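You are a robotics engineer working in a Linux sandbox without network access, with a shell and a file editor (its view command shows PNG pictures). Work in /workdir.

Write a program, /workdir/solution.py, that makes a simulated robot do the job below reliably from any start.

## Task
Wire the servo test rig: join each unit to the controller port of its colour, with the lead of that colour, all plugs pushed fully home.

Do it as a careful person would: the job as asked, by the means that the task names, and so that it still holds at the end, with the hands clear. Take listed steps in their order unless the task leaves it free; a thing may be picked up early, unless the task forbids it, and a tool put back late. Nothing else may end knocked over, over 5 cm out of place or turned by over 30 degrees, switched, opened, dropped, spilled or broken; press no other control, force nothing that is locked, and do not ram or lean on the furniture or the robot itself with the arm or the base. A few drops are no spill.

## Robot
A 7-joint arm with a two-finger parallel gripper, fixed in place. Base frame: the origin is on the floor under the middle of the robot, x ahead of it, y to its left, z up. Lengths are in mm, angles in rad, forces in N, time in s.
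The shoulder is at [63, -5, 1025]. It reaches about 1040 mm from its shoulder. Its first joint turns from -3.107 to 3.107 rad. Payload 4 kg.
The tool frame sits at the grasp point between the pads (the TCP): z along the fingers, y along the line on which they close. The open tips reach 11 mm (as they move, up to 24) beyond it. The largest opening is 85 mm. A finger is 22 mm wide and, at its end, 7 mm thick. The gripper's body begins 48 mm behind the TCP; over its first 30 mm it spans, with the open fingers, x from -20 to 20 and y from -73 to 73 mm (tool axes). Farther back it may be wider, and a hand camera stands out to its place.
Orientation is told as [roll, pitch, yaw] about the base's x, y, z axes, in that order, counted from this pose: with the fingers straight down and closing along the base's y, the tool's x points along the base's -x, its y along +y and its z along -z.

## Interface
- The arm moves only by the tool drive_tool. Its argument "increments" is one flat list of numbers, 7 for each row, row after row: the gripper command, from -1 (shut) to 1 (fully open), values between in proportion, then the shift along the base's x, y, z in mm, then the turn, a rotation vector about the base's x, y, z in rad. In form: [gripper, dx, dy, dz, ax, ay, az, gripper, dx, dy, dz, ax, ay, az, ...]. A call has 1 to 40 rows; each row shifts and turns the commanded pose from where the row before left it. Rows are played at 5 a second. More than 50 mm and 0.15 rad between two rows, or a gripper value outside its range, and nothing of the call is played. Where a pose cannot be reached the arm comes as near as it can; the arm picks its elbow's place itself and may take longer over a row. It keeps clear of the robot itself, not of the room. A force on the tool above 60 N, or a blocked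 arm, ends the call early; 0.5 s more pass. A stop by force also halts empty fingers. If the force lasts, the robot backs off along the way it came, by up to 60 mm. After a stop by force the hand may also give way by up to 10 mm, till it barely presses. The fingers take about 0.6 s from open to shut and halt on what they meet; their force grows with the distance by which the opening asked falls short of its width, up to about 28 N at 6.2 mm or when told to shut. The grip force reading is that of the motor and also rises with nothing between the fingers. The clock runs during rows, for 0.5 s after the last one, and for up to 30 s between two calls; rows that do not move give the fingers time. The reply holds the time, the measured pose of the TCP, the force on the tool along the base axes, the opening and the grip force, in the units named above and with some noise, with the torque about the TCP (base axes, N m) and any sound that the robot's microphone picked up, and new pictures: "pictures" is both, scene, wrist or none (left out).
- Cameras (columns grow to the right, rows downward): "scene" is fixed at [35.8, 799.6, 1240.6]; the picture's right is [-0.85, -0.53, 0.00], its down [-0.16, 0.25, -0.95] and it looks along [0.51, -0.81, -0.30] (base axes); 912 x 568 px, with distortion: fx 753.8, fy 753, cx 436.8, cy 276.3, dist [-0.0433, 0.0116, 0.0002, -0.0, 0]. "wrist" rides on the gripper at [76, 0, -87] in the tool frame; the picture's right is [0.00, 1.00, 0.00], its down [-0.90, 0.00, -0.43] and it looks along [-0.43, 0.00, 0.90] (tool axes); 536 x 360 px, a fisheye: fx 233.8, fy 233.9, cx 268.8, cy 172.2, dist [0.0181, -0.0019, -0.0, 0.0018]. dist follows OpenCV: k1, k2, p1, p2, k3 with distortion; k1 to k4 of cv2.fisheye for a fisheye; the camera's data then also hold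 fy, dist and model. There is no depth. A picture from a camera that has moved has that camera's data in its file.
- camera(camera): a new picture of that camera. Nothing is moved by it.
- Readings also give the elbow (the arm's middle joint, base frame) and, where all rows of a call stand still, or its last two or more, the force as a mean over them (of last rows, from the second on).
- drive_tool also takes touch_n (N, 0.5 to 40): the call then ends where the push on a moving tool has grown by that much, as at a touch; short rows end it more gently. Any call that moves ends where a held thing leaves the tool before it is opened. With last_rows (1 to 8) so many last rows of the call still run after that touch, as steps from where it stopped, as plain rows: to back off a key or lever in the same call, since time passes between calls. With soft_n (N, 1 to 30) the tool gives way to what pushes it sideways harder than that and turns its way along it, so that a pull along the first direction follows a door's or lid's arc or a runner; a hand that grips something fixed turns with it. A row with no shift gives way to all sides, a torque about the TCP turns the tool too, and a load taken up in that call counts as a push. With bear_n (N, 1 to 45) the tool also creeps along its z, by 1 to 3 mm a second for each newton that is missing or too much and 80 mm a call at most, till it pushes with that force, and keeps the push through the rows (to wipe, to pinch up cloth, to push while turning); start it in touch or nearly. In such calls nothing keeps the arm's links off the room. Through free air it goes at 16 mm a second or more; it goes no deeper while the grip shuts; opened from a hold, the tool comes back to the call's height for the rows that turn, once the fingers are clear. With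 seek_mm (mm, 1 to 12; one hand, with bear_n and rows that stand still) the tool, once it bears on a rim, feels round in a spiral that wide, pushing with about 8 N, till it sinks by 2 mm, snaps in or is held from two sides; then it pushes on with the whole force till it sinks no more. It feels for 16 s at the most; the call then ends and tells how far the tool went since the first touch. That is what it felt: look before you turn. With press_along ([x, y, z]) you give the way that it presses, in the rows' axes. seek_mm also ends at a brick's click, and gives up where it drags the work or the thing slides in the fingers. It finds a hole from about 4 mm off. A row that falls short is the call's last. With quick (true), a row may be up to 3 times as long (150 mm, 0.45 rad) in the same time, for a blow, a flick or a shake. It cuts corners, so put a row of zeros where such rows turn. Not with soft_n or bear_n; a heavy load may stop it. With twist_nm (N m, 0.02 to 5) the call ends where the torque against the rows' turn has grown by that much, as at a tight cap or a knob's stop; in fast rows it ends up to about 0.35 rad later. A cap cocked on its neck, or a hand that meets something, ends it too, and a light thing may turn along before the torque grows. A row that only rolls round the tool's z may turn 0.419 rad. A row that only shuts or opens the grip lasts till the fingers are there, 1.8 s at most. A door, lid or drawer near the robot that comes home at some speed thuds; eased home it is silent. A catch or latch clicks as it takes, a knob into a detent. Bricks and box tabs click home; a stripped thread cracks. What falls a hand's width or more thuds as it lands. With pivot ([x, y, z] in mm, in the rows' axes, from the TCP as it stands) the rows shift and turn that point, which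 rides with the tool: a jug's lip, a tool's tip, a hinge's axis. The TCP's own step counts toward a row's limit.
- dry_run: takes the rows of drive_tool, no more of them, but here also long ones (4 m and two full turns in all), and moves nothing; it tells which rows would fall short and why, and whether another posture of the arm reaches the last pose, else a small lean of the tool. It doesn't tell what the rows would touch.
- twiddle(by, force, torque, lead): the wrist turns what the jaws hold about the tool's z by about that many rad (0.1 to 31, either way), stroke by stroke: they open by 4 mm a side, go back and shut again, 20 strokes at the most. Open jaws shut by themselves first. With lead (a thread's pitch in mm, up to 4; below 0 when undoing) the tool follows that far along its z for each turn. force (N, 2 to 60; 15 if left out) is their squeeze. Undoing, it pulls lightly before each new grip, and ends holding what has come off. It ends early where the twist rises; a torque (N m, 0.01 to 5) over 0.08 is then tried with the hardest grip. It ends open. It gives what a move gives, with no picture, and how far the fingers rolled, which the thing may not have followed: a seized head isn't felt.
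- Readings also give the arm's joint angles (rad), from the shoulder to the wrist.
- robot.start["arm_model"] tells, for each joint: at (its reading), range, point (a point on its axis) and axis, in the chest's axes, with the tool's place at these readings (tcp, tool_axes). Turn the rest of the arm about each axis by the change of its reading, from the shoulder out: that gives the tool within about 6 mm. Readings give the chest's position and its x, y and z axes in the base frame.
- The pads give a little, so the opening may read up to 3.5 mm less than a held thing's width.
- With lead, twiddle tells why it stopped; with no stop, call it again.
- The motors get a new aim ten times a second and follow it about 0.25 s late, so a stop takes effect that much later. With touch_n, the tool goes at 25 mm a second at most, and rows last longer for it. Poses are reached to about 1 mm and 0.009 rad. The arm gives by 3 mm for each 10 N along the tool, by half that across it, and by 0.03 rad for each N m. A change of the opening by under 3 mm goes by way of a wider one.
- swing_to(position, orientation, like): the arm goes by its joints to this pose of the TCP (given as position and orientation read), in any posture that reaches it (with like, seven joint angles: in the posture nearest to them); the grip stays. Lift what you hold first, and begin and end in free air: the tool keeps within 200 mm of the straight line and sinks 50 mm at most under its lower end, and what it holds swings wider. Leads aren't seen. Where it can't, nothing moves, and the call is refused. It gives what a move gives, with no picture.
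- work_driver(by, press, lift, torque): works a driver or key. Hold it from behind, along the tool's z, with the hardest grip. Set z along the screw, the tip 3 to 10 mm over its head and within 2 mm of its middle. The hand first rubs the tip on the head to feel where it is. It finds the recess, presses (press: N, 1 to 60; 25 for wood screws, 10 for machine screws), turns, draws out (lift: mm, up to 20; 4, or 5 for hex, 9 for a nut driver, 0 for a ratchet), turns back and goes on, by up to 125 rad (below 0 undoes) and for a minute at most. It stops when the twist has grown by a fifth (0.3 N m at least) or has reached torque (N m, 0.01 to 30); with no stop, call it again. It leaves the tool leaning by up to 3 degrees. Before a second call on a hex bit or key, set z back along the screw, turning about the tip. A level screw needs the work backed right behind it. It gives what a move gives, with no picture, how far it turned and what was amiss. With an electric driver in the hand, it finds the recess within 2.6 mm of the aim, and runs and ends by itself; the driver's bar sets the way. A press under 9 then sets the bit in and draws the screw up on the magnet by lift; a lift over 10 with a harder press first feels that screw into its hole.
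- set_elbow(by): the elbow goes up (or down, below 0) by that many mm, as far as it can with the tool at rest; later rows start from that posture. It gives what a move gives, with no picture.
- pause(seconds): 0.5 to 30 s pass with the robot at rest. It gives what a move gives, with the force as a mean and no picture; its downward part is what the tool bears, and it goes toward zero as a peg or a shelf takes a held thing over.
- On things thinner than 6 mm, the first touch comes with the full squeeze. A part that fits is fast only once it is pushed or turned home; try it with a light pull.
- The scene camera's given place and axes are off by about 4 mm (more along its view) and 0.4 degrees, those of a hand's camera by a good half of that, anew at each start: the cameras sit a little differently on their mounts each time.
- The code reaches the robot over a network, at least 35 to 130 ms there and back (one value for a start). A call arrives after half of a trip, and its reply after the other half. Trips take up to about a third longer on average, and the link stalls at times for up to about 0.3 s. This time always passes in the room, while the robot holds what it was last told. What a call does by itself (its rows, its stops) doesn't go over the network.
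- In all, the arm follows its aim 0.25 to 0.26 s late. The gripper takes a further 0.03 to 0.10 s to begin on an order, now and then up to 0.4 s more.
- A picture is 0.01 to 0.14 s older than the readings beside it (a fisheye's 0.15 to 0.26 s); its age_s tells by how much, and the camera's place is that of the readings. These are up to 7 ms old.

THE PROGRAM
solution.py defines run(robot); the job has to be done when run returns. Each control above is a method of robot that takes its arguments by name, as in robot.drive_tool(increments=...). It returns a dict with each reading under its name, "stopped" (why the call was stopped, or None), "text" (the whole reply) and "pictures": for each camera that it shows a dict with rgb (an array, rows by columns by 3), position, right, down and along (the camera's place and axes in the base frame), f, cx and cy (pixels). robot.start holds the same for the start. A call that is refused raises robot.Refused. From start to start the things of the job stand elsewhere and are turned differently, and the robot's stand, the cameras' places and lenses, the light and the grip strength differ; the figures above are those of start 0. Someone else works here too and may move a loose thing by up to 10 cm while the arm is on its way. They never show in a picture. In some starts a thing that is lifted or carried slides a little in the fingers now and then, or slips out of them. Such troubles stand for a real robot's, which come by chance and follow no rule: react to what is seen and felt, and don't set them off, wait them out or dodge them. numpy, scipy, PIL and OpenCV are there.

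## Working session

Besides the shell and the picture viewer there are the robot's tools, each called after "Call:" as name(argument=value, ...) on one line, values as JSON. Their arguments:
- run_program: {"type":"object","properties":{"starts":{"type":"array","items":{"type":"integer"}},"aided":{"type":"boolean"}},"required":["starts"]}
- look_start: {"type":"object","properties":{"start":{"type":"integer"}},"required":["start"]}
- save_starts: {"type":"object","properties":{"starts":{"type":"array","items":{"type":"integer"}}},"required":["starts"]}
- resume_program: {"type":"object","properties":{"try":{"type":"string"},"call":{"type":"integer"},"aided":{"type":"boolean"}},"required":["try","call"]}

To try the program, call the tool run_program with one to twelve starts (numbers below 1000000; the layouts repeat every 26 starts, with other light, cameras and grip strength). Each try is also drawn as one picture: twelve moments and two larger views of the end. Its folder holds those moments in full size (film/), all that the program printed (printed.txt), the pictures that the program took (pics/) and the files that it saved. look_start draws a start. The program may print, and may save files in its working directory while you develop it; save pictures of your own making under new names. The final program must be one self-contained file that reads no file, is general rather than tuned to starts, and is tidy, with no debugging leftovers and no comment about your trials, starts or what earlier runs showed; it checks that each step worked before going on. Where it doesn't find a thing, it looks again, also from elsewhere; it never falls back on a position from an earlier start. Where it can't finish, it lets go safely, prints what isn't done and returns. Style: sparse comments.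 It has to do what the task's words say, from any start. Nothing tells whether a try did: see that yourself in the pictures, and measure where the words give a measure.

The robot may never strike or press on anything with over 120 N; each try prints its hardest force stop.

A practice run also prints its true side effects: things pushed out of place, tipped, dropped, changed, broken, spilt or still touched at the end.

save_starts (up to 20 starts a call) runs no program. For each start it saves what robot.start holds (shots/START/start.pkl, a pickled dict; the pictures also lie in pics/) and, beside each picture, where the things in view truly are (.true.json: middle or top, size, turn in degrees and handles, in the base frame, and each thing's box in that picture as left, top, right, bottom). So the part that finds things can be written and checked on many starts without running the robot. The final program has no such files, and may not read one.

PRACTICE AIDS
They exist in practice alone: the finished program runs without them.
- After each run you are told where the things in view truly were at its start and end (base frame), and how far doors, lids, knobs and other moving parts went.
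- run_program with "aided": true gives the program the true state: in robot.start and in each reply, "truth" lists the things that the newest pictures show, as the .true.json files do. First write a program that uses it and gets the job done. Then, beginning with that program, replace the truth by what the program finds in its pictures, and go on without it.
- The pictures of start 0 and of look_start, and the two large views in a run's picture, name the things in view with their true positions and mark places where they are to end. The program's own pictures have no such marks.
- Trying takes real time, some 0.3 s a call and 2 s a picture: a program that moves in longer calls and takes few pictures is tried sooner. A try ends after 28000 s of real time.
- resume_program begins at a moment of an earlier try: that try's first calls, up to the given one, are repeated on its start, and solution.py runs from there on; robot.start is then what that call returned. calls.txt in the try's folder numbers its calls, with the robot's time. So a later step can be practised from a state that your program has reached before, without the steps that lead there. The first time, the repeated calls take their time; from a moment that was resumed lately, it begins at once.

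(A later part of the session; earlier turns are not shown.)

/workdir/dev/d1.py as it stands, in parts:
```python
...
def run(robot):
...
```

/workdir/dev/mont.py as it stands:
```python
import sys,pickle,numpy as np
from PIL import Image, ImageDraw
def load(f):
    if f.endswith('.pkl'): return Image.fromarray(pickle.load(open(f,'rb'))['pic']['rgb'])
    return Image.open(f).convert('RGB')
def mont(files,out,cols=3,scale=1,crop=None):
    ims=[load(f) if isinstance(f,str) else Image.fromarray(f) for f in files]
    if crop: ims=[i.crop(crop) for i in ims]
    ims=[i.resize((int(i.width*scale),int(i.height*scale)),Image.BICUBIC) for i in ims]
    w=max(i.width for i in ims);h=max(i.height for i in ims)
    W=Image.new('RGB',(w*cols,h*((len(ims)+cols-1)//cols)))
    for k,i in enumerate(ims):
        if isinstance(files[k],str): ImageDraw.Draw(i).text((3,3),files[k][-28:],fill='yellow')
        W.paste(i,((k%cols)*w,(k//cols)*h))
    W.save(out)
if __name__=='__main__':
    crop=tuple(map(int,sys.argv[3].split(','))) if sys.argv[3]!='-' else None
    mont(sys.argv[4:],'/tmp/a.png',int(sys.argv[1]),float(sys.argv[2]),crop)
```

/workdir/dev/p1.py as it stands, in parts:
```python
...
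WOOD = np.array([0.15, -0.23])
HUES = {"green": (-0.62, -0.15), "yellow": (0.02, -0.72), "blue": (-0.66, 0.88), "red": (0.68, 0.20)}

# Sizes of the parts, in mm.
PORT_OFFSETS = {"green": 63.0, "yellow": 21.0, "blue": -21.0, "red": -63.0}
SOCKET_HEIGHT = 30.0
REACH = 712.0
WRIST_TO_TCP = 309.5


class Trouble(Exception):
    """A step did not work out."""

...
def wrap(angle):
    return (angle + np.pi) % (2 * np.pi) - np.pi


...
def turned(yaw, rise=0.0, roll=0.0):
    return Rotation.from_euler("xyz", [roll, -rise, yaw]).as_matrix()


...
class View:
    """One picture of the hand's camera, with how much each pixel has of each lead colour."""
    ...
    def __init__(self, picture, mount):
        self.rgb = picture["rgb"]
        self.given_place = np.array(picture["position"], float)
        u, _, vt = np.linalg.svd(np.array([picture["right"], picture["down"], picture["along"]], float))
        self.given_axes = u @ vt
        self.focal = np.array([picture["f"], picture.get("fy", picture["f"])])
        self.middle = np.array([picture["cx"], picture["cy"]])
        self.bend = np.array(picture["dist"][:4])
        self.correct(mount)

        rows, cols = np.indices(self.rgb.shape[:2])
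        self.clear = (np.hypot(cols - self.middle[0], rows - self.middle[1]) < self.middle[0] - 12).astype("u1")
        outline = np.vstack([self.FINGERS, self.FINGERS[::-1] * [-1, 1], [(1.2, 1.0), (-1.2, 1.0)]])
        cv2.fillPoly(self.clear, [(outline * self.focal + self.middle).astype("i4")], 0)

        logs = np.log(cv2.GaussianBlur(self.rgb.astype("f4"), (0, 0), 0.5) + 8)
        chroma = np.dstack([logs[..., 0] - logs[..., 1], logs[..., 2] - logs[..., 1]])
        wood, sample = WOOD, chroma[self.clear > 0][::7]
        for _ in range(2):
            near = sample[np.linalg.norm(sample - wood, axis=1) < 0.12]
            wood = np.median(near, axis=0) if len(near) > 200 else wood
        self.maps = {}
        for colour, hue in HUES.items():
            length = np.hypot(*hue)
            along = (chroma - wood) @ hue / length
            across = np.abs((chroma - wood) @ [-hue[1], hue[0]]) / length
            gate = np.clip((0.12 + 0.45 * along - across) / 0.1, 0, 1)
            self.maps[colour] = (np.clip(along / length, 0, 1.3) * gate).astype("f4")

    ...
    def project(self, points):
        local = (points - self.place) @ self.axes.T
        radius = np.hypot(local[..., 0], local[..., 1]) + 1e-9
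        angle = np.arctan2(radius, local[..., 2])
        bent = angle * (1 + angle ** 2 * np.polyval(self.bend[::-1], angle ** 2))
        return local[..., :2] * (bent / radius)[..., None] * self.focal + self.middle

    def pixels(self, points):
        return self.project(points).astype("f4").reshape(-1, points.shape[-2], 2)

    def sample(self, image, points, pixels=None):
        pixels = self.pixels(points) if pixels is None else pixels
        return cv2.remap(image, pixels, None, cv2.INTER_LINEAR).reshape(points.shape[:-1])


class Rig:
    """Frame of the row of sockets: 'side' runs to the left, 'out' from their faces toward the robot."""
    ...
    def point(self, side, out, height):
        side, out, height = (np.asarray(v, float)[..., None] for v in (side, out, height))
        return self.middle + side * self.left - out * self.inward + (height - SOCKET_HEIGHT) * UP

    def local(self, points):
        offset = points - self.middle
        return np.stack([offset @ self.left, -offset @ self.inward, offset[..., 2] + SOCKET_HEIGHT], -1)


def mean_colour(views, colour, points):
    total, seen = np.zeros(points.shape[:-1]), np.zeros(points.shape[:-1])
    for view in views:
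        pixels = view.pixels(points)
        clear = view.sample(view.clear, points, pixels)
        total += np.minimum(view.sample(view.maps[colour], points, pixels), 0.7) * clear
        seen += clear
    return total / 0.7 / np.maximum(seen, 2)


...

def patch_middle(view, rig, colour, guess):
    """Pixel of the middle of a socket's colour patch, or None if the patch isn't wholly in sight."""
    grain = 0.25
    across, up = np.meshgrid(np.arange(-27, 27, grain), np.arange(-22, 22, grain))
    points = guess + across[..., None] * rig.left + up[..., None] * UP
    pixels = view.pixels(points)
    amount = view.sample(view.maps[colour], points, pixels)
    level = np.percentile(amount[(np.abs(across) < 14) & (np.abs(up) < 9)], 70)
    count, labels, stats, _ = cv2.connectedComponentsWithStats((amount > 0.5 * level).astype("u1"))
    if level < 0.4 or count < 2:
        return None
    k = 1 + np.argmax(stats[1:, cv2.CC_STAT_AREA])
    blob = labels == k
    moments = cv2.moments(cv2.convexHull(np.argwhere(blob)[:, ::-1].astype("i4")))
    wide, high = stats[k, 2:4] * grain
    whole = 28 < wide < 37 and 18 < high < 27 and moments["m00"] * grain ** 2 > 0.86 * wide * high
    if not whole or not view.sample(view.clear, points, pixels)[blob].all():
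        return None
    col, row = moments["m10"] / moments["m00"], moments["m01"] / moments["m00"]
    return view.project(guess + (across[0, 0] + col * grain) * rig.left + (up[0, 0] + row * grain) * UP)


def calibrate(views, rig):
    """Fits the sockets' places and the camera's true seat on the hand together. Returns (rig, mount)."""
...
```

View /tmp/a.png

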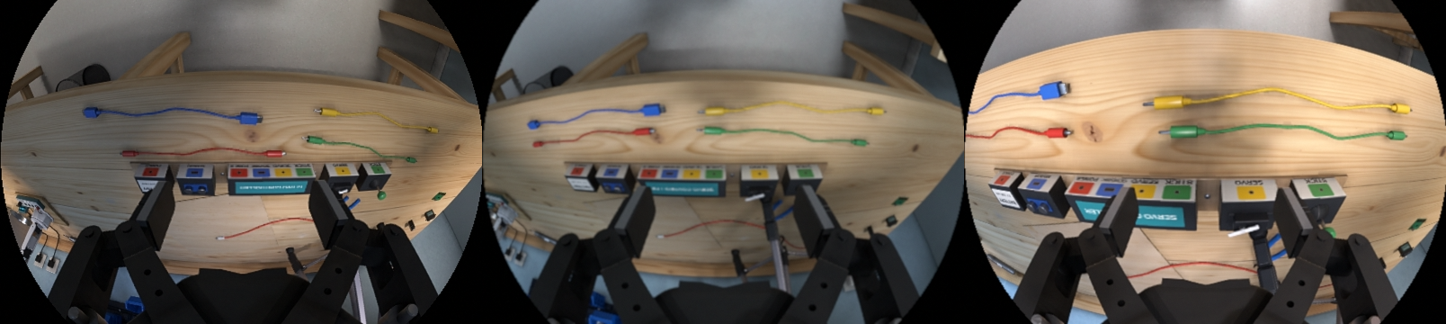

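View /tmp/b.png

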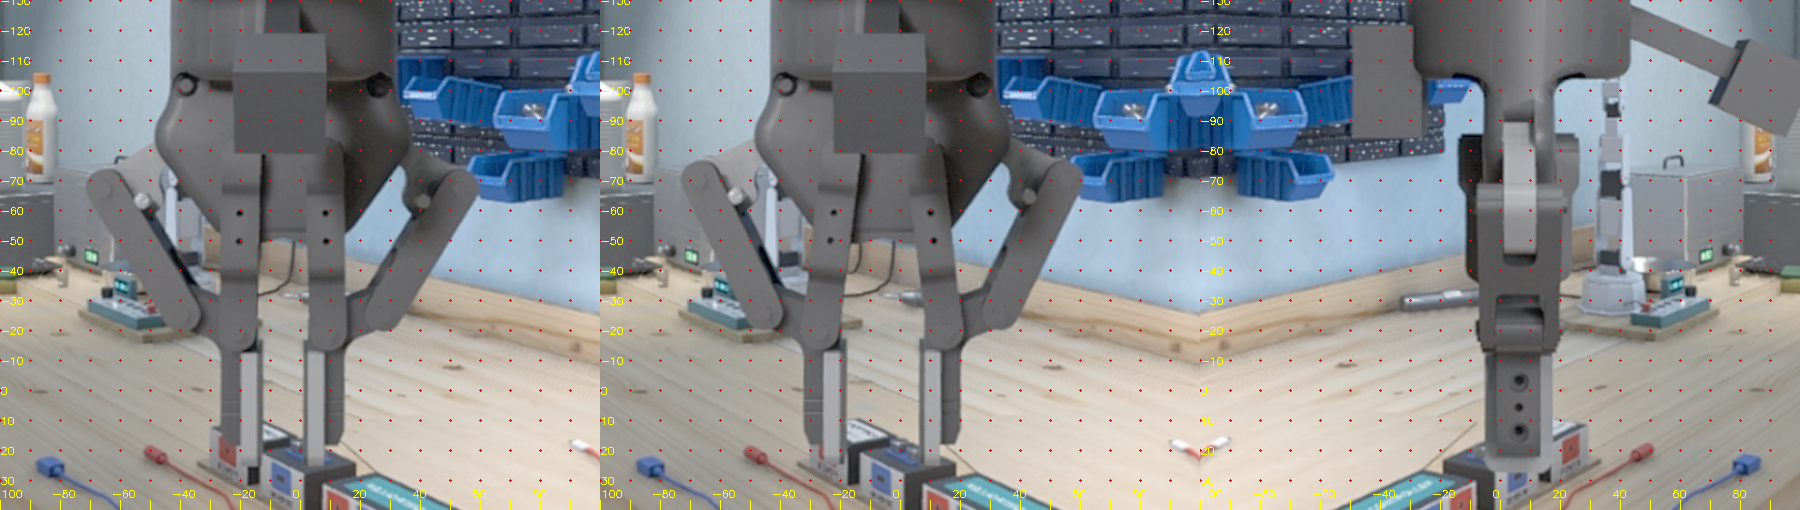

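```bash
cd /workdir/dev; python3 - <<'E'
import pickle,numpy as np,cv2
from mont import mont
from p1 import *
D=pickle.load(open(f'../runs/007_start0/D.pkl','rb'))
m=np.array([1.2,2.2,1.9,.0035,-.004,.0017])
V={k:View(d['pic'],m) for k,d in D.items() if k[0] in 'sl'}
V.update({f'b{i}':View(pickle.load(open(f'../runs/003_start0/b{i}.pkl','rb'))['pic'],m) for i in range(6)})
rig=Rig([613,40,880.8],0)
def ortho(v,f,a,b,res=0.33):
    A,B=np.meshgrid(np.arange(a[0],a[1],res*np.sign(a[1]-a[0])),np.arange(b[0],b[1],res*np.sign(b[1]-b[0])))
    im=cv2.remap(v.rgb,v.pixels(f(A,B)),None,cv2.INTER_CUBIC)
    im=(255*(im/255.)**0.7).astype('u1')
    for x in range(int(min(a))//10*10,int(max(a)),10):
        for y in range(int(min(b))//10*10,int(max(b)),10):
            p=(int(abs(x-a[0])/res),int(abs(y-b[0])/res))
            if min(a)<=x and min(b)<=y:
                cv2.circle(im,p,1,(255,0,0) if x and y else (255,255,0),-1)
                if x%20==0 and y==int(min(b))//10*10+10: cv2.putText(im,str(x),p,0,.35,(255,255,0))
                if x==int(max(a))//10*10-10: cv2.putText(im,str(y),p,0,.35,(255,255,0))
    return im
ims=[ortho(V['s0'],lambda a,b:rig.point(a,b,6),(320,130),(-70,40)),
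ortho(V['s0'],lambda a,b:rig.point(a,b,44),(320,130),(-70,40)),
ortho(V['s6'],lambda a,b:rig.point(a,b,44),(-130,-320),(-70,40)),
ortho(V['b0'],lambda a,b:rig.point(a,-27,b),(290,100),(120,10)),
ortho(V['s0'],lambda a,b:rig.point(a,-27,b),(290,100),(120,10)),
ortho(V['b4'],lambda a,b:rig.point(a,-27,b),(-100,-290),(120,10))]
mont(ims,'/tmp/a.png',3)
E
```

```text
(no output)
```

View /tmp/a.png

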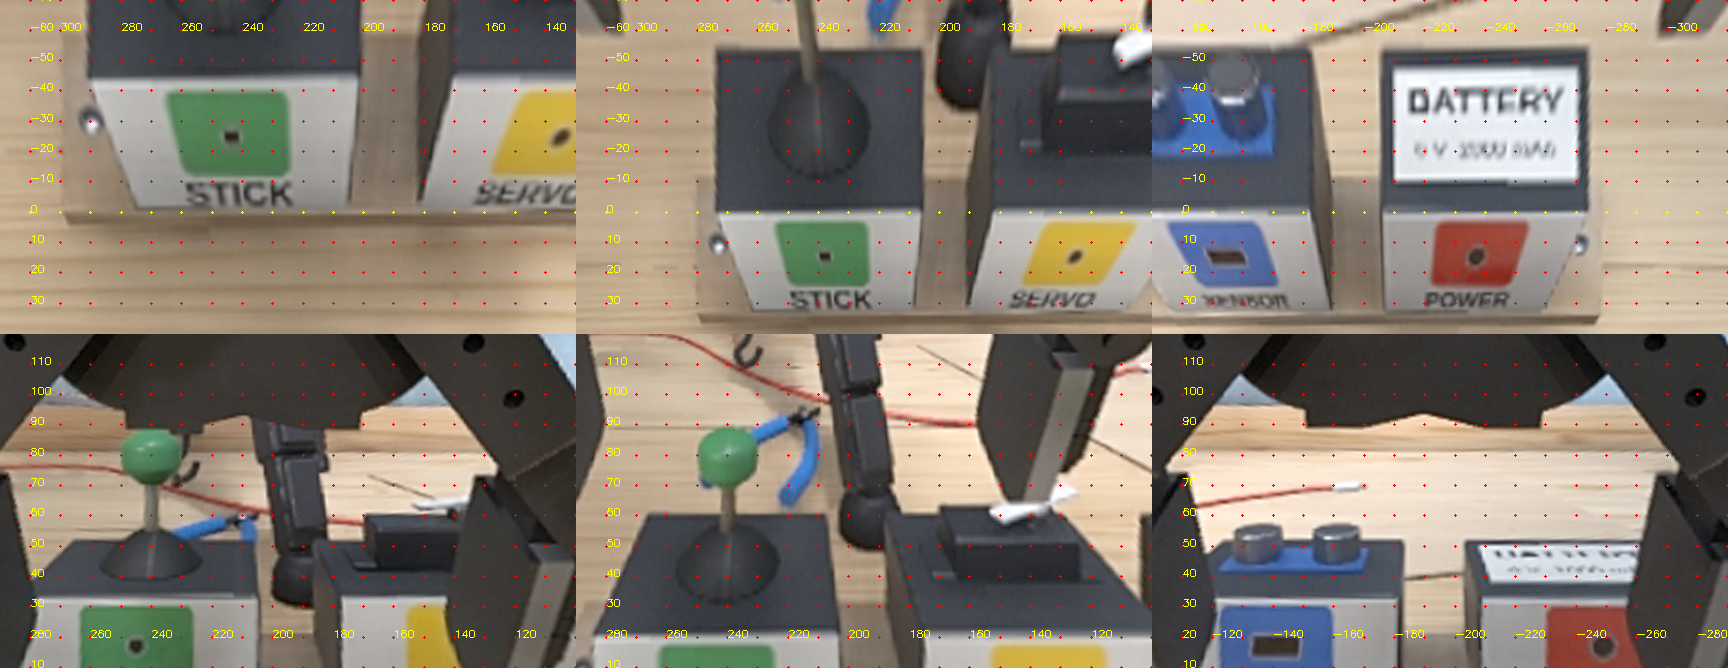

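```bash
cd /workdir/dev; python3 - <<'E'
s=open('p1.py').read()
a=s.index('def mean_colour'); b=s.index('def patch_middle')
s=s[:a]+'''def agreed_colours(views, points, reach=1e4):
    """For each colour, the least that any view shows of it at the points; 0 where under two views see them."""
    least = {colour: np.ones(points.shape[:-1], "f4") for colour in HUES}
    seen = np.zeros(points.shape[:-1], "u1")
    for view in views:
        pixels = view.pixels(points)
        clear = (view.sample(view.clear, points, pixels) > 0) & (np.linalg.norm(points - view.place, axis=-1) < reach)
        seen += clear
        for colour in HUES:
            amount = view.sample(view.maps[colour], points, pixels) / 0.7
            least[colour] = np.where(clear, np.minimum(least[colour], amount), least[colour])
    return {colour: amount * (seen >= 2) for colour, amount in least.items()}


def find_controller(views, guess, spans, turns=(0.0,)):
    """Searches a box around the guess for the four colour patches in a row; returns a Rig and its score."""
    step, best = 3.0, (None, -1.0)
    side, out, up = np.meshgrid(*[np.arange(-s, s + 1.0, step) for s in np.add(spans, [81, 0, 9])], indexing="ij")
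    for turn in turns:
        frame = Rig(guess.middle, guess.yaw + turn)
        points = frame.point(side, out, SOCKET_HEIGHT + up)
        colours = agreed_colours(views, points.reshape(len(points), -1, 3))
        each = []
        for colour, offset in PORT_OFFSETS.items():
            patch = ndimage.uniform_filter(colours[colour].reshape(side.shape), (11, 1, 7), mode="constant")
            each.append(np.roll(patch, -round(offset / step), axis=0))
        score = (np.mean(each, 0) + np.min(each, 0)) / 2
        peak = np.unravel_index(np.argmax(score), score.shape)
        if score[peak] > best[1]:
            best = Rig(points[peak], frame.yaw), score[peak]
    return best


def find_unit(views, rig, colour):
    side, up = np.meshgrid(np.arange(-400.0, 401.0), np.arange(-6.0, 7.0, 2.0))
    amount = agreed_colours(views, rig.point(side, 0.0, SOCKET_HEIGHT + up), 330)[colour].mean(0)
    score = ndimage.uniform_filter1d(amount * (np.abs(side[0]) > 90), 31)
    if score.max() < 0.3:
        raise Trouble(f"the {colour} unit is not found")
    return rig.point(side[0, np.argmax(score)], 0.0, SOCKET_HEIGHT)


'''+s[b:]
open('p1.py','w').write(s)
E
cat > t1.py <<'E'
import pickle,time,sys
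from p1 import *
np.set_printoptions(precision=1,suppress=True,linewidth=170)
for s in (0,21,13,7,14,23,40004,52):
    D=pickle.load(open(f'../runs/007_start{s}/D.pkl','rb')); t=time.time()
    V={k:View(d['pic'],np.zeros(6)) for k,d in D.items() if k[0] in 'os'}
    rig,sc=find_controller([V['o0'],V['o1']],Rig([650,20,880],0),[240,180,51]); print(s,rig.middle,round(sc,2),round(time.time()-t,1),end=' | ')
    try:
        S=[V[f's{i}'] for i in range(7)]
        rig,sc=find_controller(S[2:5],rig,[12,24,21],np.arange(-2,3)*0.06); print(rig.middle,rig.yaw,round(sc,2),end=' | ')
        rig,m=calibrate(S,rig); print(rig.middle,m[:3],m[3:]*1000,rig.quality[0],round(rig.quality[1],2),round(time.time()-t,1)); print('    ',rig.local(np.array(list(rig.sockets.values())))[:,0])
        pickle.dump((rig,m),open(f'cal{s}.pkl','wb'))
    except Trouble as e: print(e)
E
python3 t1.py
```

```text
0 [608.  38. 883.] 0.85 2.0 | [608.  38. 883.] 0.0 0.76 | [613.4  40.3 880.6] [1.1 1.9 2.1] [ 4.3 -4.7  1.8] 24 0.07 4.6
     [  63.   239.9   21.   148.   -21.1 -148.3  -63.  -240.2]
21 [716. -61. 877.] 0.19 2.2 | [719. -61. 874.] 0.0 0.86 | [712.5 -60.  881.4] [-0.2 -0.7 -3. ] [-0.2 -1.4  4.1] 24 0.1 5.9
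     [  63.   240.    21.   148.   -21.  -148.2  -63.1 -240.1]
13 [719. -10. 868.] 0.21 1.8 | [716. -10. 871.] 0.0 0.77 | [713.  -10.1 880. ] [-0.4  2.2 -3.5] [ 2.3 -4.5 -5. ] 22 0.06 5.0
     [  63.1  239.9   21.   148.1  -21.  -148.1  -63.  -240. ]
7 [662.  89. 880.] 0.83 1.6 | [662.  92. 880.] 0.0 0.86 | [663.6  90.1 880.5] [-0.8  1.5 -0.8] [ 1.2 -0.7  0.1] 22 0.11 4.5
     [  63.   239.6   21.   147.8  -21.  -148.5  -63.  -240.3]
14 [563.  35. 880.] 0.78 2.1 | [566.  38. 877.] 0.0 0.78 | [563.5  40.  880.7] [ 2.   1.1 -1.4] [ 1.5 -6.  -0.3] 22 0.09 5.2
     [  62.9  239.7   21.2  147.9  -21.  -148.4  -63.1 -240.3]
23 [608. 137. 883.] 0.78 1.8 | [614. 140. 877.] 0.0 0.8 | [613.  140.2 881.9] [0.4 1.4 1. ] [ 4.7 -2.8 -3.2] 23 0.07 4.6
     [  63.   239.7   21.   147.9  -21.  -148.2  -63.  -240. ]
40004 [629. -10. 856.] 0.22 1.6 | [624.8 -25.6 853. ] 0.12 0.14 | the green unit is not found
52 [614.  41. 877.] 0.79 1.9 | [614.  41. 877.] 0.0 0.81 | [613.   39.7 880.8] [ 0.6  1.4 -1.5] [ 1.1  2.2 -0.1] 24 0.08 5.0
     [  62.9  239.9   21.   147.9  -20.9 -147.9  -63.  -239.9]
```

```bash
cd /workdir/dev; cat > t2.py <<'E'
import pickle,time,sys
from p1 import *
from mont import mont
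ims=[]
for s in (0,21,7,23,52):
    D=pickle.load(open(f'../runs/007_start{s}/D.pkl','rb')); rig,m=pickle.load(open(f'cal{s}.pkl','rb'))
    V=[View(d['pic'],m) for k,d in D.items() if k[0] in 'l']
    side,out=np.meshgrid(np.arange(520,-520,-1.),np.arange(-10,230.))
    P=rig.point(side,out,6.5); A=agreed_colours(V,P,450)
    n=sum((v.sample(v.clear,P)>0)&(np.linalg.norm(P-v.place,axis=-1)<450) for v in V)
    im=sum(A[c][...,None]*np.array(k) for c,k in zip(HUES,[(0,200,0),(220,220,0),(60,90,255),(255,0,0)]))+n[...,None]*18
    ims.append(np.clip(im,0,255).astype('u1'))
ims.append(cv2.remap(V[1].rgb,V[1].pixels(P),None,cv2.INTER_LINEAR))
mont(ims,'/tmp/a.png',2,0.9)
E
python3 t2.py
```

```text
(no output)
```

View /tmp/a.png

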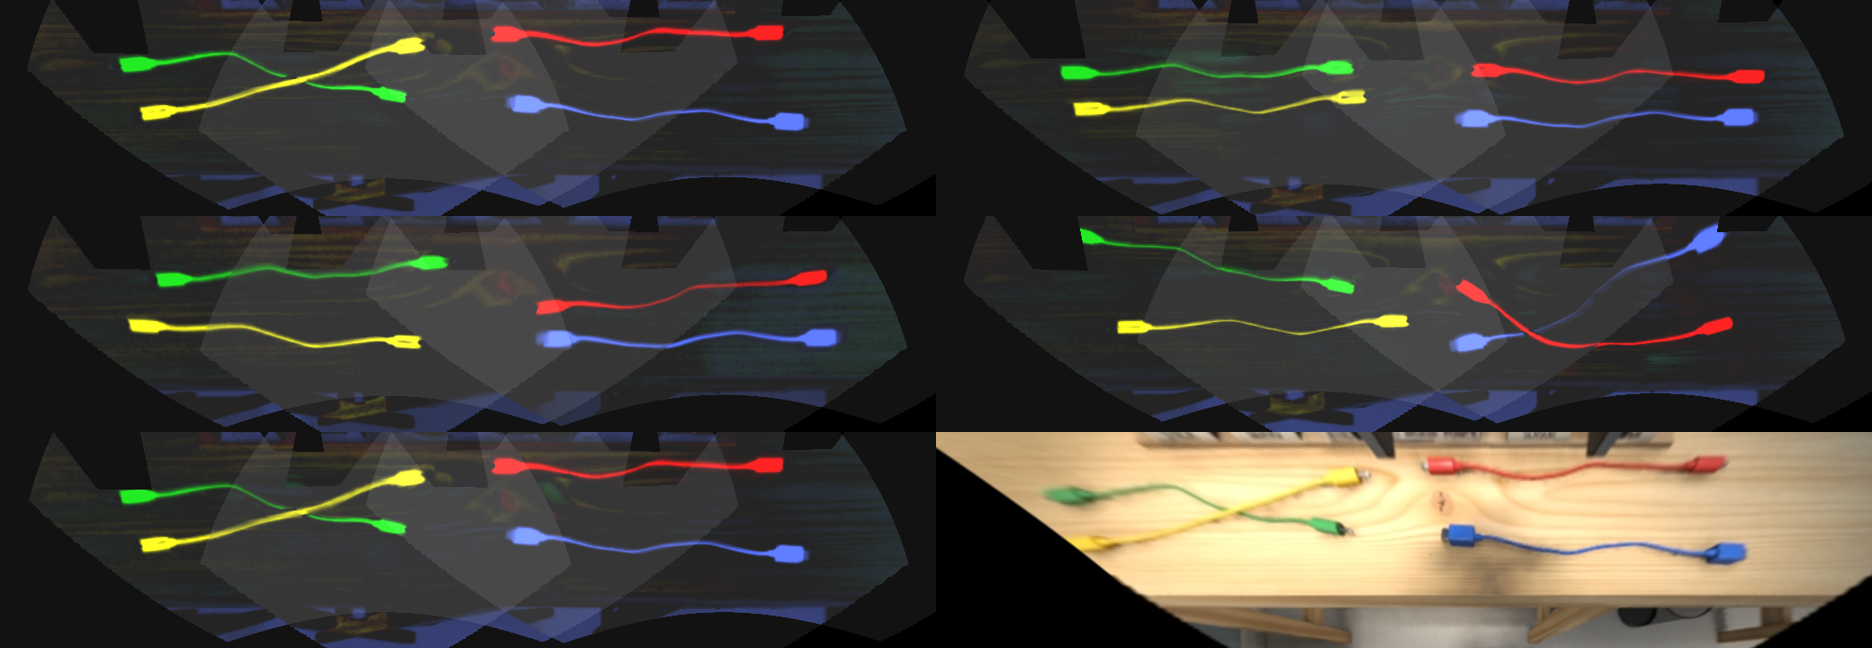

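```bash
cd /workdir/dev; python3 - <<'E'
s=open('p1.py').read()
s=s.replace('''            self.maps[colour] = (np.clip(along / length, 0, 1.3) * gate).astype("f4")''','''            floor = GREY_AS_BLUE if colour == "blue" else 0.0
            self.maps[colour] = (np.clip((along / length - floor) / (1 - floor), 0, 1.3) * gate).astype("f4")''')
s=s.replace('''"red": (0.68, 0.20)}
''','''"red": (0.68, 0.20)}
GREY_AS_BLUE = 0.25
''')
s=s.replace('''SOCKET_HEIGHT = 30.0
''','''SOCKET_HEIGHT = 30.0
BODY_LENGTH = {"green": 28.0, "yellow": 28.0, "blue": 27.0, "red": 28.0}
BODY_WIDTH = {"green": 13.0, "yellow": 13.0, "blue": 17.0, "red": 13.0}
PIN_LENGTH = {"green": 14.0, "yellow": 14.0, "blue": 10.0, "red": 10.0}
AXIS_HEIGHT = 6.5
SLEEVE_LENGTH = 8.0
''')
open('p1.py','w').write(s)
E
cat > p2.py <<'E'


@dataclass
class Plug:
    """Pose of the middle of a plug's body; its x axis points toward the pin."""
    colour: str
    middle: np.ndarray
    yaw: float
    rise: float = 0.0
    roll: float = 0.0
    misfit: float = 0.0

    @property
    def axes(self):
        return turned(self.yaw, self.rise, self.roll)

    def along(self, by):
        return self.middle + by * self.axes[:, 0]

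    def moved(self, by):
        return Plug(self.colour, self.middle + turned(self.yaw) @ by[:3], self.yaw + by[3], self.rise + by[4],
                    self.roll + by[5])

    def solids(self):
        """Corner points of the body, of the sleeve behind it, and of the room where the cord may run."""
        half, angle = BODY_LENGTH[self.colour] / 2, np.arange(20) * np.pi / 10
        circle = np.column_stack([0 * angle, np.cos(angle), np.sin(angle)])
        section = circle * AXIS_HEIGHT
        if self.colour == "blue":
            section = circle * 1.5 + np.sign(circle + 1e-9) * [0, BODY_WIDTH["blue"] / 2 - 1.5, AXIS_HEIGHT - 1.5]
        end = -half - SLEEVE_LENGTH
        rings = [((section, half), (section, -half)), ((circle * 3.9, -half), (circle * 2.7, end)),
                 ((circle * 3.5, end + 1), (circle * 9, end - 12))]
        axes = self.axes
        return [self.middle + np.vstack([ring + [x, 0, 0] for ring, x in pair]) @ axes.T for pair in rings]


def depth_inside(outline, pixels):
    """How far the pixels lie inside the convex hull of the outline's points."""
    hull = outline[cv2.convexHull(outline.astype("f4"), returnPoints=False).ravel()]
    edges = np.roll(hull, -1, 0) - hull
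    lengths = np.linalg.norm(edges, axis=1)
    normals = (edges[:, ::-1] * [-1, 1] / (lengths[:, None] + 1e-9))[lengths > 0.05]
    return (pixels @ normals.T - (hull[lengths > 0.05] * normals).sum(1)).min(1)


def outline_evidence(view, plug, band):
    """The pixels on and around a plug's outline, and how far each is covered by its colour."""
    body, sleeve, cord = (view.project(points) for points in plug.solids())
    both = np.vstack([body, sleeve])
    low = np.maximum(both.min(0) - band - 2, 0).astype(int)
    high = np.minimum(both.max(0) + band + 3, view.clear.shape[::-1]).astype(int)
    if (high - low < 8).any():
        return None
    crop = np.s_[low[1]:high[1], low[0]:high[0]]
    pixels = np.indices(high[::-1] - low[::-1]).reshape(2, -1).T[:, ::-1] + low.astype(float)
    in_body = depth_inside(body, pixels)
    inside = np.maximum(in_body, depth_inside(sleeve, pixels))
    amount = cv2.morphologyEx(view.maps[plug.colour][crop], cv2.MORPH_CLOSE, np.ones((3, 3))).ravel()
    others = np.max([view.maps[colour][crop] for colour in HUES if colour != plug.colour], 0)
    usable = (cv2.dilate(others, np.ones((3, 3))).ravel() < 0.45) & (view.clear[crop].ravel() > 0)
    core = usable & (in_body > 0)
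    if core.sum() < max(0.5 * (in_body > 0).sum(), 30):
        return None
    level = max(0.9 * np.percentile(amount[core], 60), 0.45)
    chosen = usable & (np.abs(inside) < band) & ((depth_inside(cord, pixels) < -1) | (in_body > -1))
    return view, pixels[chosen], np.minimum(amount[chosen] / level, 1)


def fit_plug(plug, views, slack=(30, 30, 1.5, 1.0, 0.05, 0.05), rounds=(7, 4)):
    """Fits the plug's outline to the views; 'slack' is how far its place and angles are expected to be off."""
    slack, values = np.array(slack, float), np.zeros(7)
    for band in rounds:
        evidence = [e for e in (outline_evidence(view, plug.moved(values), band) for view in views) if e]
        if not evidence:
            return None

        def errors(values):
            body, sleeve, _ = plug.moved(values).solids()
            parts = []
            for view, pixels, covered in evidence:
                inside = np.maximum(depth_inside(view.project(body), pixels), depth_inside(view.project(sleeve), pixels))
                parts.append(0.5 + 0.5 * np.tanh((inside + values[6]) * 3.2 / band) - covered)
            return parts

        def misfit(scaled):
            values = scaled * scale
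            return np.concatenate(errors(values) + [0.5 * values[:6] / slack, [values[6]]])

        scale = np.array([1, 1, 1, 0.05, 0.05, 0.05, 1])
        values = scale * (least_squares(lambda x: misfit(x - 10), values / scale + 10, diff_step=2e-3, loss="soft_l1",
                                        f_scale=0.5, xtol=5e-4, ftol=1e-3, max_nfev=15).x - 10)
    fitted = plug.moved(values)
    fitted.misfit = max(float(np.sqrt(np.mean(part ** 2))) for part in errors(values))
    fitted.grow = values[6]
    return fitted


def plug_template(colour, yaw):
    """Weights on a 1 mm grid (rows run out from the rig, columns to its left) that answer to a lying plug."""
    out, side = np.mgrid[-32:33, -32:33]
    along = side * np.sin(yaw) - out * np.cos(yaw)
    across = np.abs(side * np.cos(yaw) + out * np.sin(yaw))
    half, wide = BODY_LENGTH[colour] / 2, BODY_WIDTH[colour] / 2
    zones = [((np.abs(along) < half - 1) & (across < wide - 1), 0.8),
             ((along < -half) & (along > -half - 13) & (across < 2.5), 0.2),
             ((np.abs(along) < half) & (across > wide + 3) & (across < wide + 7), -0.5),
             ((along < -half - 4) & (along > -half - 10) & (across > 6) & (across < 9), -0.15),
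             ((along > half + 3) & (along < half + 13) & (across < 5), -0.35)]
    return sum(zone * weight / zone.sum() for zone, weight in zones).astype("f4")


def find_loose_plugs(views, rig, count):
    """Up to count[colour] plugs of each colour that lie on the bench in front of the rig."""
    out, side = np.mgrid[-40:250, -600:600].astype(float)
    amounts = agreed_colours(views, rig.point(side, out, AXIS_HEIGHT), 470)
    free = (out > 3) | (np.abs(side) > BOARD_HALF_LENGTH)
    found = []
    for colour in HUES:
        amount = cv2.morphologyEx((amounts[colour] * free).astype("f4"), cv2.MORPH_CLOSE, np.ones((5, 5)))
        hidden = np.max([amounts[other] for other in HUES if other != colour], 0) > 0.5
        amount = np.where(hidden, np.maximum(amount, 0.4), amount).astype("f4")
        bulk, plugs = cv2.blur(amount * ~hidden, (11, 11)), []
        padded, yaws = np.pad(amount, 46), np.arange(36) * np.pi / 18
        while len(plugs) < 5 and bulk.max() > 0.5 and count[colour]:
            row, col = np.unravel_index(np.argmax(bulk), bulk.shape)
            crop = padded[row:row + 93, col:col + 93]
            scores = np.array([cv2.matchTemplate(crop, plug_template(colour, yaw), cv2.TM_CCORR) for yaw in yaws])
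            k, down, right = np.unravel_index(np.argmax(scores), scores.shape)
            spot = side[row, col] + right - 14, out[row, col] + down - 14
            plug = Plug(colour, rig.point(*spot, AXIS_HEIGHT), wrap(rig.yaw + yaws[k]))
            bulk[np.hypot(side - side[row, col], out - out[row, col]) < 12] = 0
            bulk[np.hypot(side - spot[0], out - spot[1]) < 19] = 0
            if all(np.linalg.norm(plug.middle - other.middle) > 12 for _, other in plugs):
                plugs.append((scores.max(), plug))
        plugs.sort(key=lambda pair: -pair[0])
        for score, plug in plugs[:count[colour]]:
            plug.score = score
            plug.rest = [round(float(s), 2) for s, _ in plugs[count[colour]:]]
            if score > 0.45:
                found.append(plug)
    return found
E
sed -i 's/^SLEEVE_LENGTH = 8.0/SLEEVE_LENGTH = 8.0\nBOARD_HALF_LENGTH = 300.0/' p1.py
cat p1.py p2.py > lib.py
cat > t3.py <<'E'
import pickle,time,sys
from lib import *
import p1
np.set_printoptions(precision=1,suppress=True,linewidth=170)
for s in (0,21,7,14,23,52,13):
    D=pickle.load(open(f'../runs/007_start{s}/D.pkl','rb')); rig,m=pickle.load(open(f'cal{s}.pkl','rb'))
    V=[View(d['pic'],m) for k,d in D.items() if k[0] in 'l']
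    th=list({(t['name'],tuple(t['centre'])):t for d in D.values() for t in (d.get('truth') or []) if 'plug' in t['name']}.values())
    t0=time.time(); F=find_loose_plugs(V,rig,dict.fromkeys(HUES,2)); print(s,len(F),round(time.time()-t0,1))
    def err(p):
        t=min([t for t in th if t['name'].startswith(p.colour)],key=lambda t:np.linalg.norm(t['centre']-p.middle))
        e=p.axes.T@(p.along((PIN_LENGTH[p.colour]-8)/2)-t['centre']); return f"{e} yaw {(np.degrees(p.yaw)-t['yaw'])%180-90:.1f} rise {np.degrees(p.rise):.1f} roll {np.degrees(p.roll):.1f}"
    for p in F:
        hv=View(D['h'+p.colour]['pic'],m)
        if np.linalg.norm(hv.place-p.middle)>200: 
            if s in (21,23):print('  ',p.colour[0],round(p.score,2),p.rest,err(p))
            continue
        t0=time.time(); near=[v for v in V if np.linalg.norm(v.place-p.middle)<330]
        q=fit_plug(p,near); r=fit_plug(q,near+[hv]); h=fit_plug(q,[hv],slack=(30,30,.1,1,.01,.01))
        print('  ',p.colour[0],round(p.score,2),p.rest,len(near),err(q),'|',err(r),round(r.misfit,2),round(r.grow,1),'|',err(h)[:27],round(time.time()-t0,1))
E
python3 t3.py
```

```text
0 8 2.5
   g 0.96 [0.74] 3 [ 0.3 -0.2  1.9] yaw -0.5 rise 1.6 roll 0.8 | [0.5 0.2 1.5] yaw -0.2 rise 1.3 roll 1.2 0.15 -0.4 | [0.5 0.2 1.9] yaw -0.0 rise 0.9
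   y 0.95 [0.47, 0.47, 0.46] 2 [-0.2  0.3  2. ] yaw 0.0 rise 1.0 roll -0.3 | [0.1 0.8 1.3] yaw 0.5 rise -0.2 roll -1.8 0.13 0.1 | [-0.3  0.8  2. ] yaw 0.3 ri 0.5
   b 0.93 [] 3 [0.1 0.3 2.5] yaw -0.4 rise -0.1 roll 0.0 | [-0.   0.3  2.5] yaw 0.1 rise 0.4 roll -0.8 0.18 -1.0 | [-0.2  0.4  2.5] yaw 0.5 ri 1.0
   r 0.95 [0.65, 0.51] 2 [0.3 0.1 2.5] yaw 0.7 rise 0.9 roll 0.2 | [0.2 0.  2.3] yaw 0.2 rise -0.3 roll 0.8 0.15 -0.2 | [0.  0.  2.5] yaw 0.4 rise  0.6
21 8 1.8
   g 0.97 [] 2 [ 0.3 -1.1  3.6] yaw 1.2 rise -1.4 roll -0.3 | [ 0.3 -0.1  2. ] yaw 0.5 rise -2.1 roll -0.9 0.14 -0.4 | [-0.9 -0.2  3.6] yaw -0.1 r 0.7
   g 0.97 [] [1.  0.2 1.9] yaw -1.1 rise 0.0 roll 0.0
   y 0.96 [0.74] [ 2.1 -0.8  1.9] yaw -3.1 rise 0.0 roll 0.0
   y 0.82 [0.74] 3 [-0.4 -0.9  1.8] yaw -0.2 rise -0.2 roll 0.5 | [-0.3 -0.9  1.7] yaw -0.6 rise -0.1 roll 1.6 0.14 -0.1 | [-0.2 -0.9  1.7] yaw -1.1 r 0.7
   b 0.97 [] [ 4.9 -0.9  1.9] yaw -0.1 rise 0.0 roll 0.0
   b 0.92 [] 3 [-0.6  0.5  2.7] yaw -1.3 rise -2.2 roll -0.7 | [-0.5  0.3  2.4] yaw -0.3 rise -0.7 roll 2.5 0.18 -1.1 | [-0.6 -0.1  2.7] yaw -0.1 r 0.9
   r 0.99 [] [ 3.  -0.9  1.9] yaw 0.9 rise 0.0 roll 0.0
   r 0.96 [] 3 [-0.8  1.8  2.8] yaw 1.1 rise 2.4 roll -0.1 | [0.2 0.7 1.8] yaw -0.1 rise 2.0 roll -3.0 0.22 -0.3 | [0.1 0.5 2.8] yaw -0.6 rise 0.7
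7 8 1.8
   g 0.97 [] 2 [-0.1  0.9  0.9] yaw 0.7 rise -1.5 roll 0.4 | [-0.3  0.5  1.3] yaw -0.1 rise -1.8 roll 0.0 0.07 -0.5 | [-0.1  0.5  0.9] yaw -0.3 r 0.4
   y 0.96 [] 3 [-1.1 -0.4  2.1] yaw 0.7 rise -0.2 roll -1.6 | [-1.1 -0.2  1.6] yaw 0.2 rise 0.2 roll -3.8 0.18 -0.1 | [-1.5 -0.1  2.1] yaw -0.4 r 0.7
   b 0.88 [] 3 [ 0.4 -0.1  1.9] yaw 0.7 rise 1.4 roll -2.2 | [ 0.3 -0.1  1.9] yaw 0.0 rise 1.0 roll -1.2 0.18 -1.0 | [ 0.2 -0.2  1.9] yaw -0.5 r 0.9
   r 0.93 [] 3 [-0.8 -0.3  1.9] yaw 3.7 rise 6.2 roll -1.1 | [-0.6 -0.5  1.7] yaw 1.2 rise 3.1 roll -2.9 0.17 -0.4 | [-0.5 -0.5  1.9] yaw 0.6 ri 0.8
14 8 1.7
   g 0.93 [] 2 [0.9 0.8 0.9] yaw 0.5 rise -1.5 roll 0.0 | [0.9 0.7 0.9] yaw -0.3 rise -1.7 roll -0.4 0.07 -0.5 | [0.9 0.6 0.9] yaw -0.6 rise 0.5
   y 0.96 [0.48] 3 [-0.7  0.1  2. ] yaw -0.2 rise 0.6 roll 0.5 | [-0.2  0.5  1.3] yaw -0.3 rise 0.7 roll 0.8 0.19 -0.0 | [-0.5  0.6  2. ] yaw -0.3 r 0.7
   b 0.91 [] 3 [-0.3  0.7  2.6] yaw 1.4 rise 3.5 roll -0.3 | [-0.3  0.6  2.5] yaw 0.6 rise 3.2 roll 1.0 0.17 -1.1 | [-0.3  0.4  2.5] yaw 0.1 ri 1.1
   r 0.93 [] 2 [-0.3 -0.1  1.7] yaw 0.6 rise 2.2 roll -1.8 | [ 0. -0.  2.] yaw 0.2 rise 1.6 roll -2.7 0.17 -0.5 | [0.4 0.  1.7] yaw 0.0 rise  0.7
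23 8 1.8
   g 0.93 [] 2 [ 0.1 -0.2  3.9] yaw -2.0 rise 3.6 roll -2.3 | [-0.4 -0.5  3.8] yaw 0.1 rise -0.2 roll -5.6 0.15 -0.4 | [-0.2 -0.3  3.9] yaw 0.2 ri 0.8
   g 0.78 [] [-8.9 -4.7  2.4] yaw -9.1 rise 0.0 roll 0.0
   y 0.98 [] 2 [-0.1  0.9  1.5] yaw -0.3 rise 1.4 roll 0.2 | [0.2 0.2 2.8] yaw 0.4 rise 0.1 roll -0.7 0.15 -0.3 | [1.5 0.1 1.5] yaw 0.6 rise  0.7
   y 0.97 [] [ 2.3 -1.3  2.4] yaw -1.1 rise 0.0 roll 0.0
   b 0.96 [] [2.5 1.1 2.4] yaw 6.9 rise 0.0 roll 0.0
   b 0.91 [] 3 [ 1.  -0.   2.8] yaw -0.1 rise 3.6 roll 5.4 | [0.7 0.6 3.4] yaw 0.3 rise 3.6 roll 4.3 0.24 -1.1 | [0.9 0.9 2.7] yaw 0.3 rise  1.0
   r 0.95 [] [2.8 0.1 2.4] yaw 4.9 rise 0.0 roll 0.0
   r 0.94 [] 3 [ 0.  -0.   2.7] yaw 0.9 rise 1.5 roll -0.2 | [0.1 0.1 2.8] yaw 0.4 rise 0.7 roll -0.3 0.1 -0.4 | [0.2 0.2 2.7] yaw 0.3 rise  0.7
52 8 2.0
   g 0.94 [] 3 [ 0.9 -0.6  1.9] yaw -0.5 rise 1.7 roll 1.0 | [ 1.1 -0.2  1.4] yaw -0.0 rise 1.2 roll 1.8 0.16 -0.5 | [ 1.  -0.1  1.9] yaw 0.1 ri 0.7
   y 0.91 [0.43] 2 [ 0.  -0.5  2.1] yaw -0.3 rise 1.0 roll -0.4 | [0.  0.1 1.2] yaw 0.4 rise -0.7 roll -1.3 0.12 0.2 | [-0.6  0.2  2.1] yaw 0.2 ri 0.7
   b 0.92 [] 3 [-0.7  0.8  2.9] yaw -0.6 rise -0.3 roll 1.0 | [-0.7  0.7  2.8] yaw -0.2 rise 0.7 roll 0.9 0.15 -1.2 | [-1.   0.7  2.9] yaw -0.1 r 1.1
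   r 0.94 [] 2 [-0.6  1.1  2.9] yaw 1.8 rise 2.5 roll 0.4 | [-0.3  0.1  2. ] yaw 0.3 rise 0.9 roll 1.3 0.17 -0.2 | [-0.5  0.   2.9] yaw 0.2 ri 0.7
13 8 2.1
   g 0.98 [] 3 [ 0.6 -0.3  1.5] yaw -1.0 rise 1.8 roll -0.4 | [0.1 0.2 0.7] yaw 0.1 rise -0.4 roll 0.1 0.18 -0.4 | [-0.7  0.2  1.5] yaw 0.1 ri 1.1
   y 0.97 [] 3 [ 0.4 -0.8  1.5] yaw -0.5 rise 0.8 roll -0.2 | [ 0.  -0.7  1. ] yaw -0.5 rise -0.2 roll -0.6 0.2 -0.2 | [-0.8 -0.7  1.5] yaw -0.9 r 0.8
   b 0.92 [] 3 [0.5 0.5 2.1] yaw 0.6 rise 2.4 roll 1.3 | [0.6 0.2 1.8] yaw 0.3 rise 2.6 roll 3.7 0.18 -1.1 | [ 0.4 -0.2  2.1] yaw -0.3 r 1.0
   r 0.96 [0.69, 0.69] 2 [-2.2 -0.4 -0.3] yaw 1.0 rise 1.4 roll 0.1 | [-0.4 -0.4  0.3] yaw 0.2 rise 1.8 roll 0.4 0.18 -0.3 | [ 0.8 -0.6 -0.3] yaw -0.0 r 0.5
```

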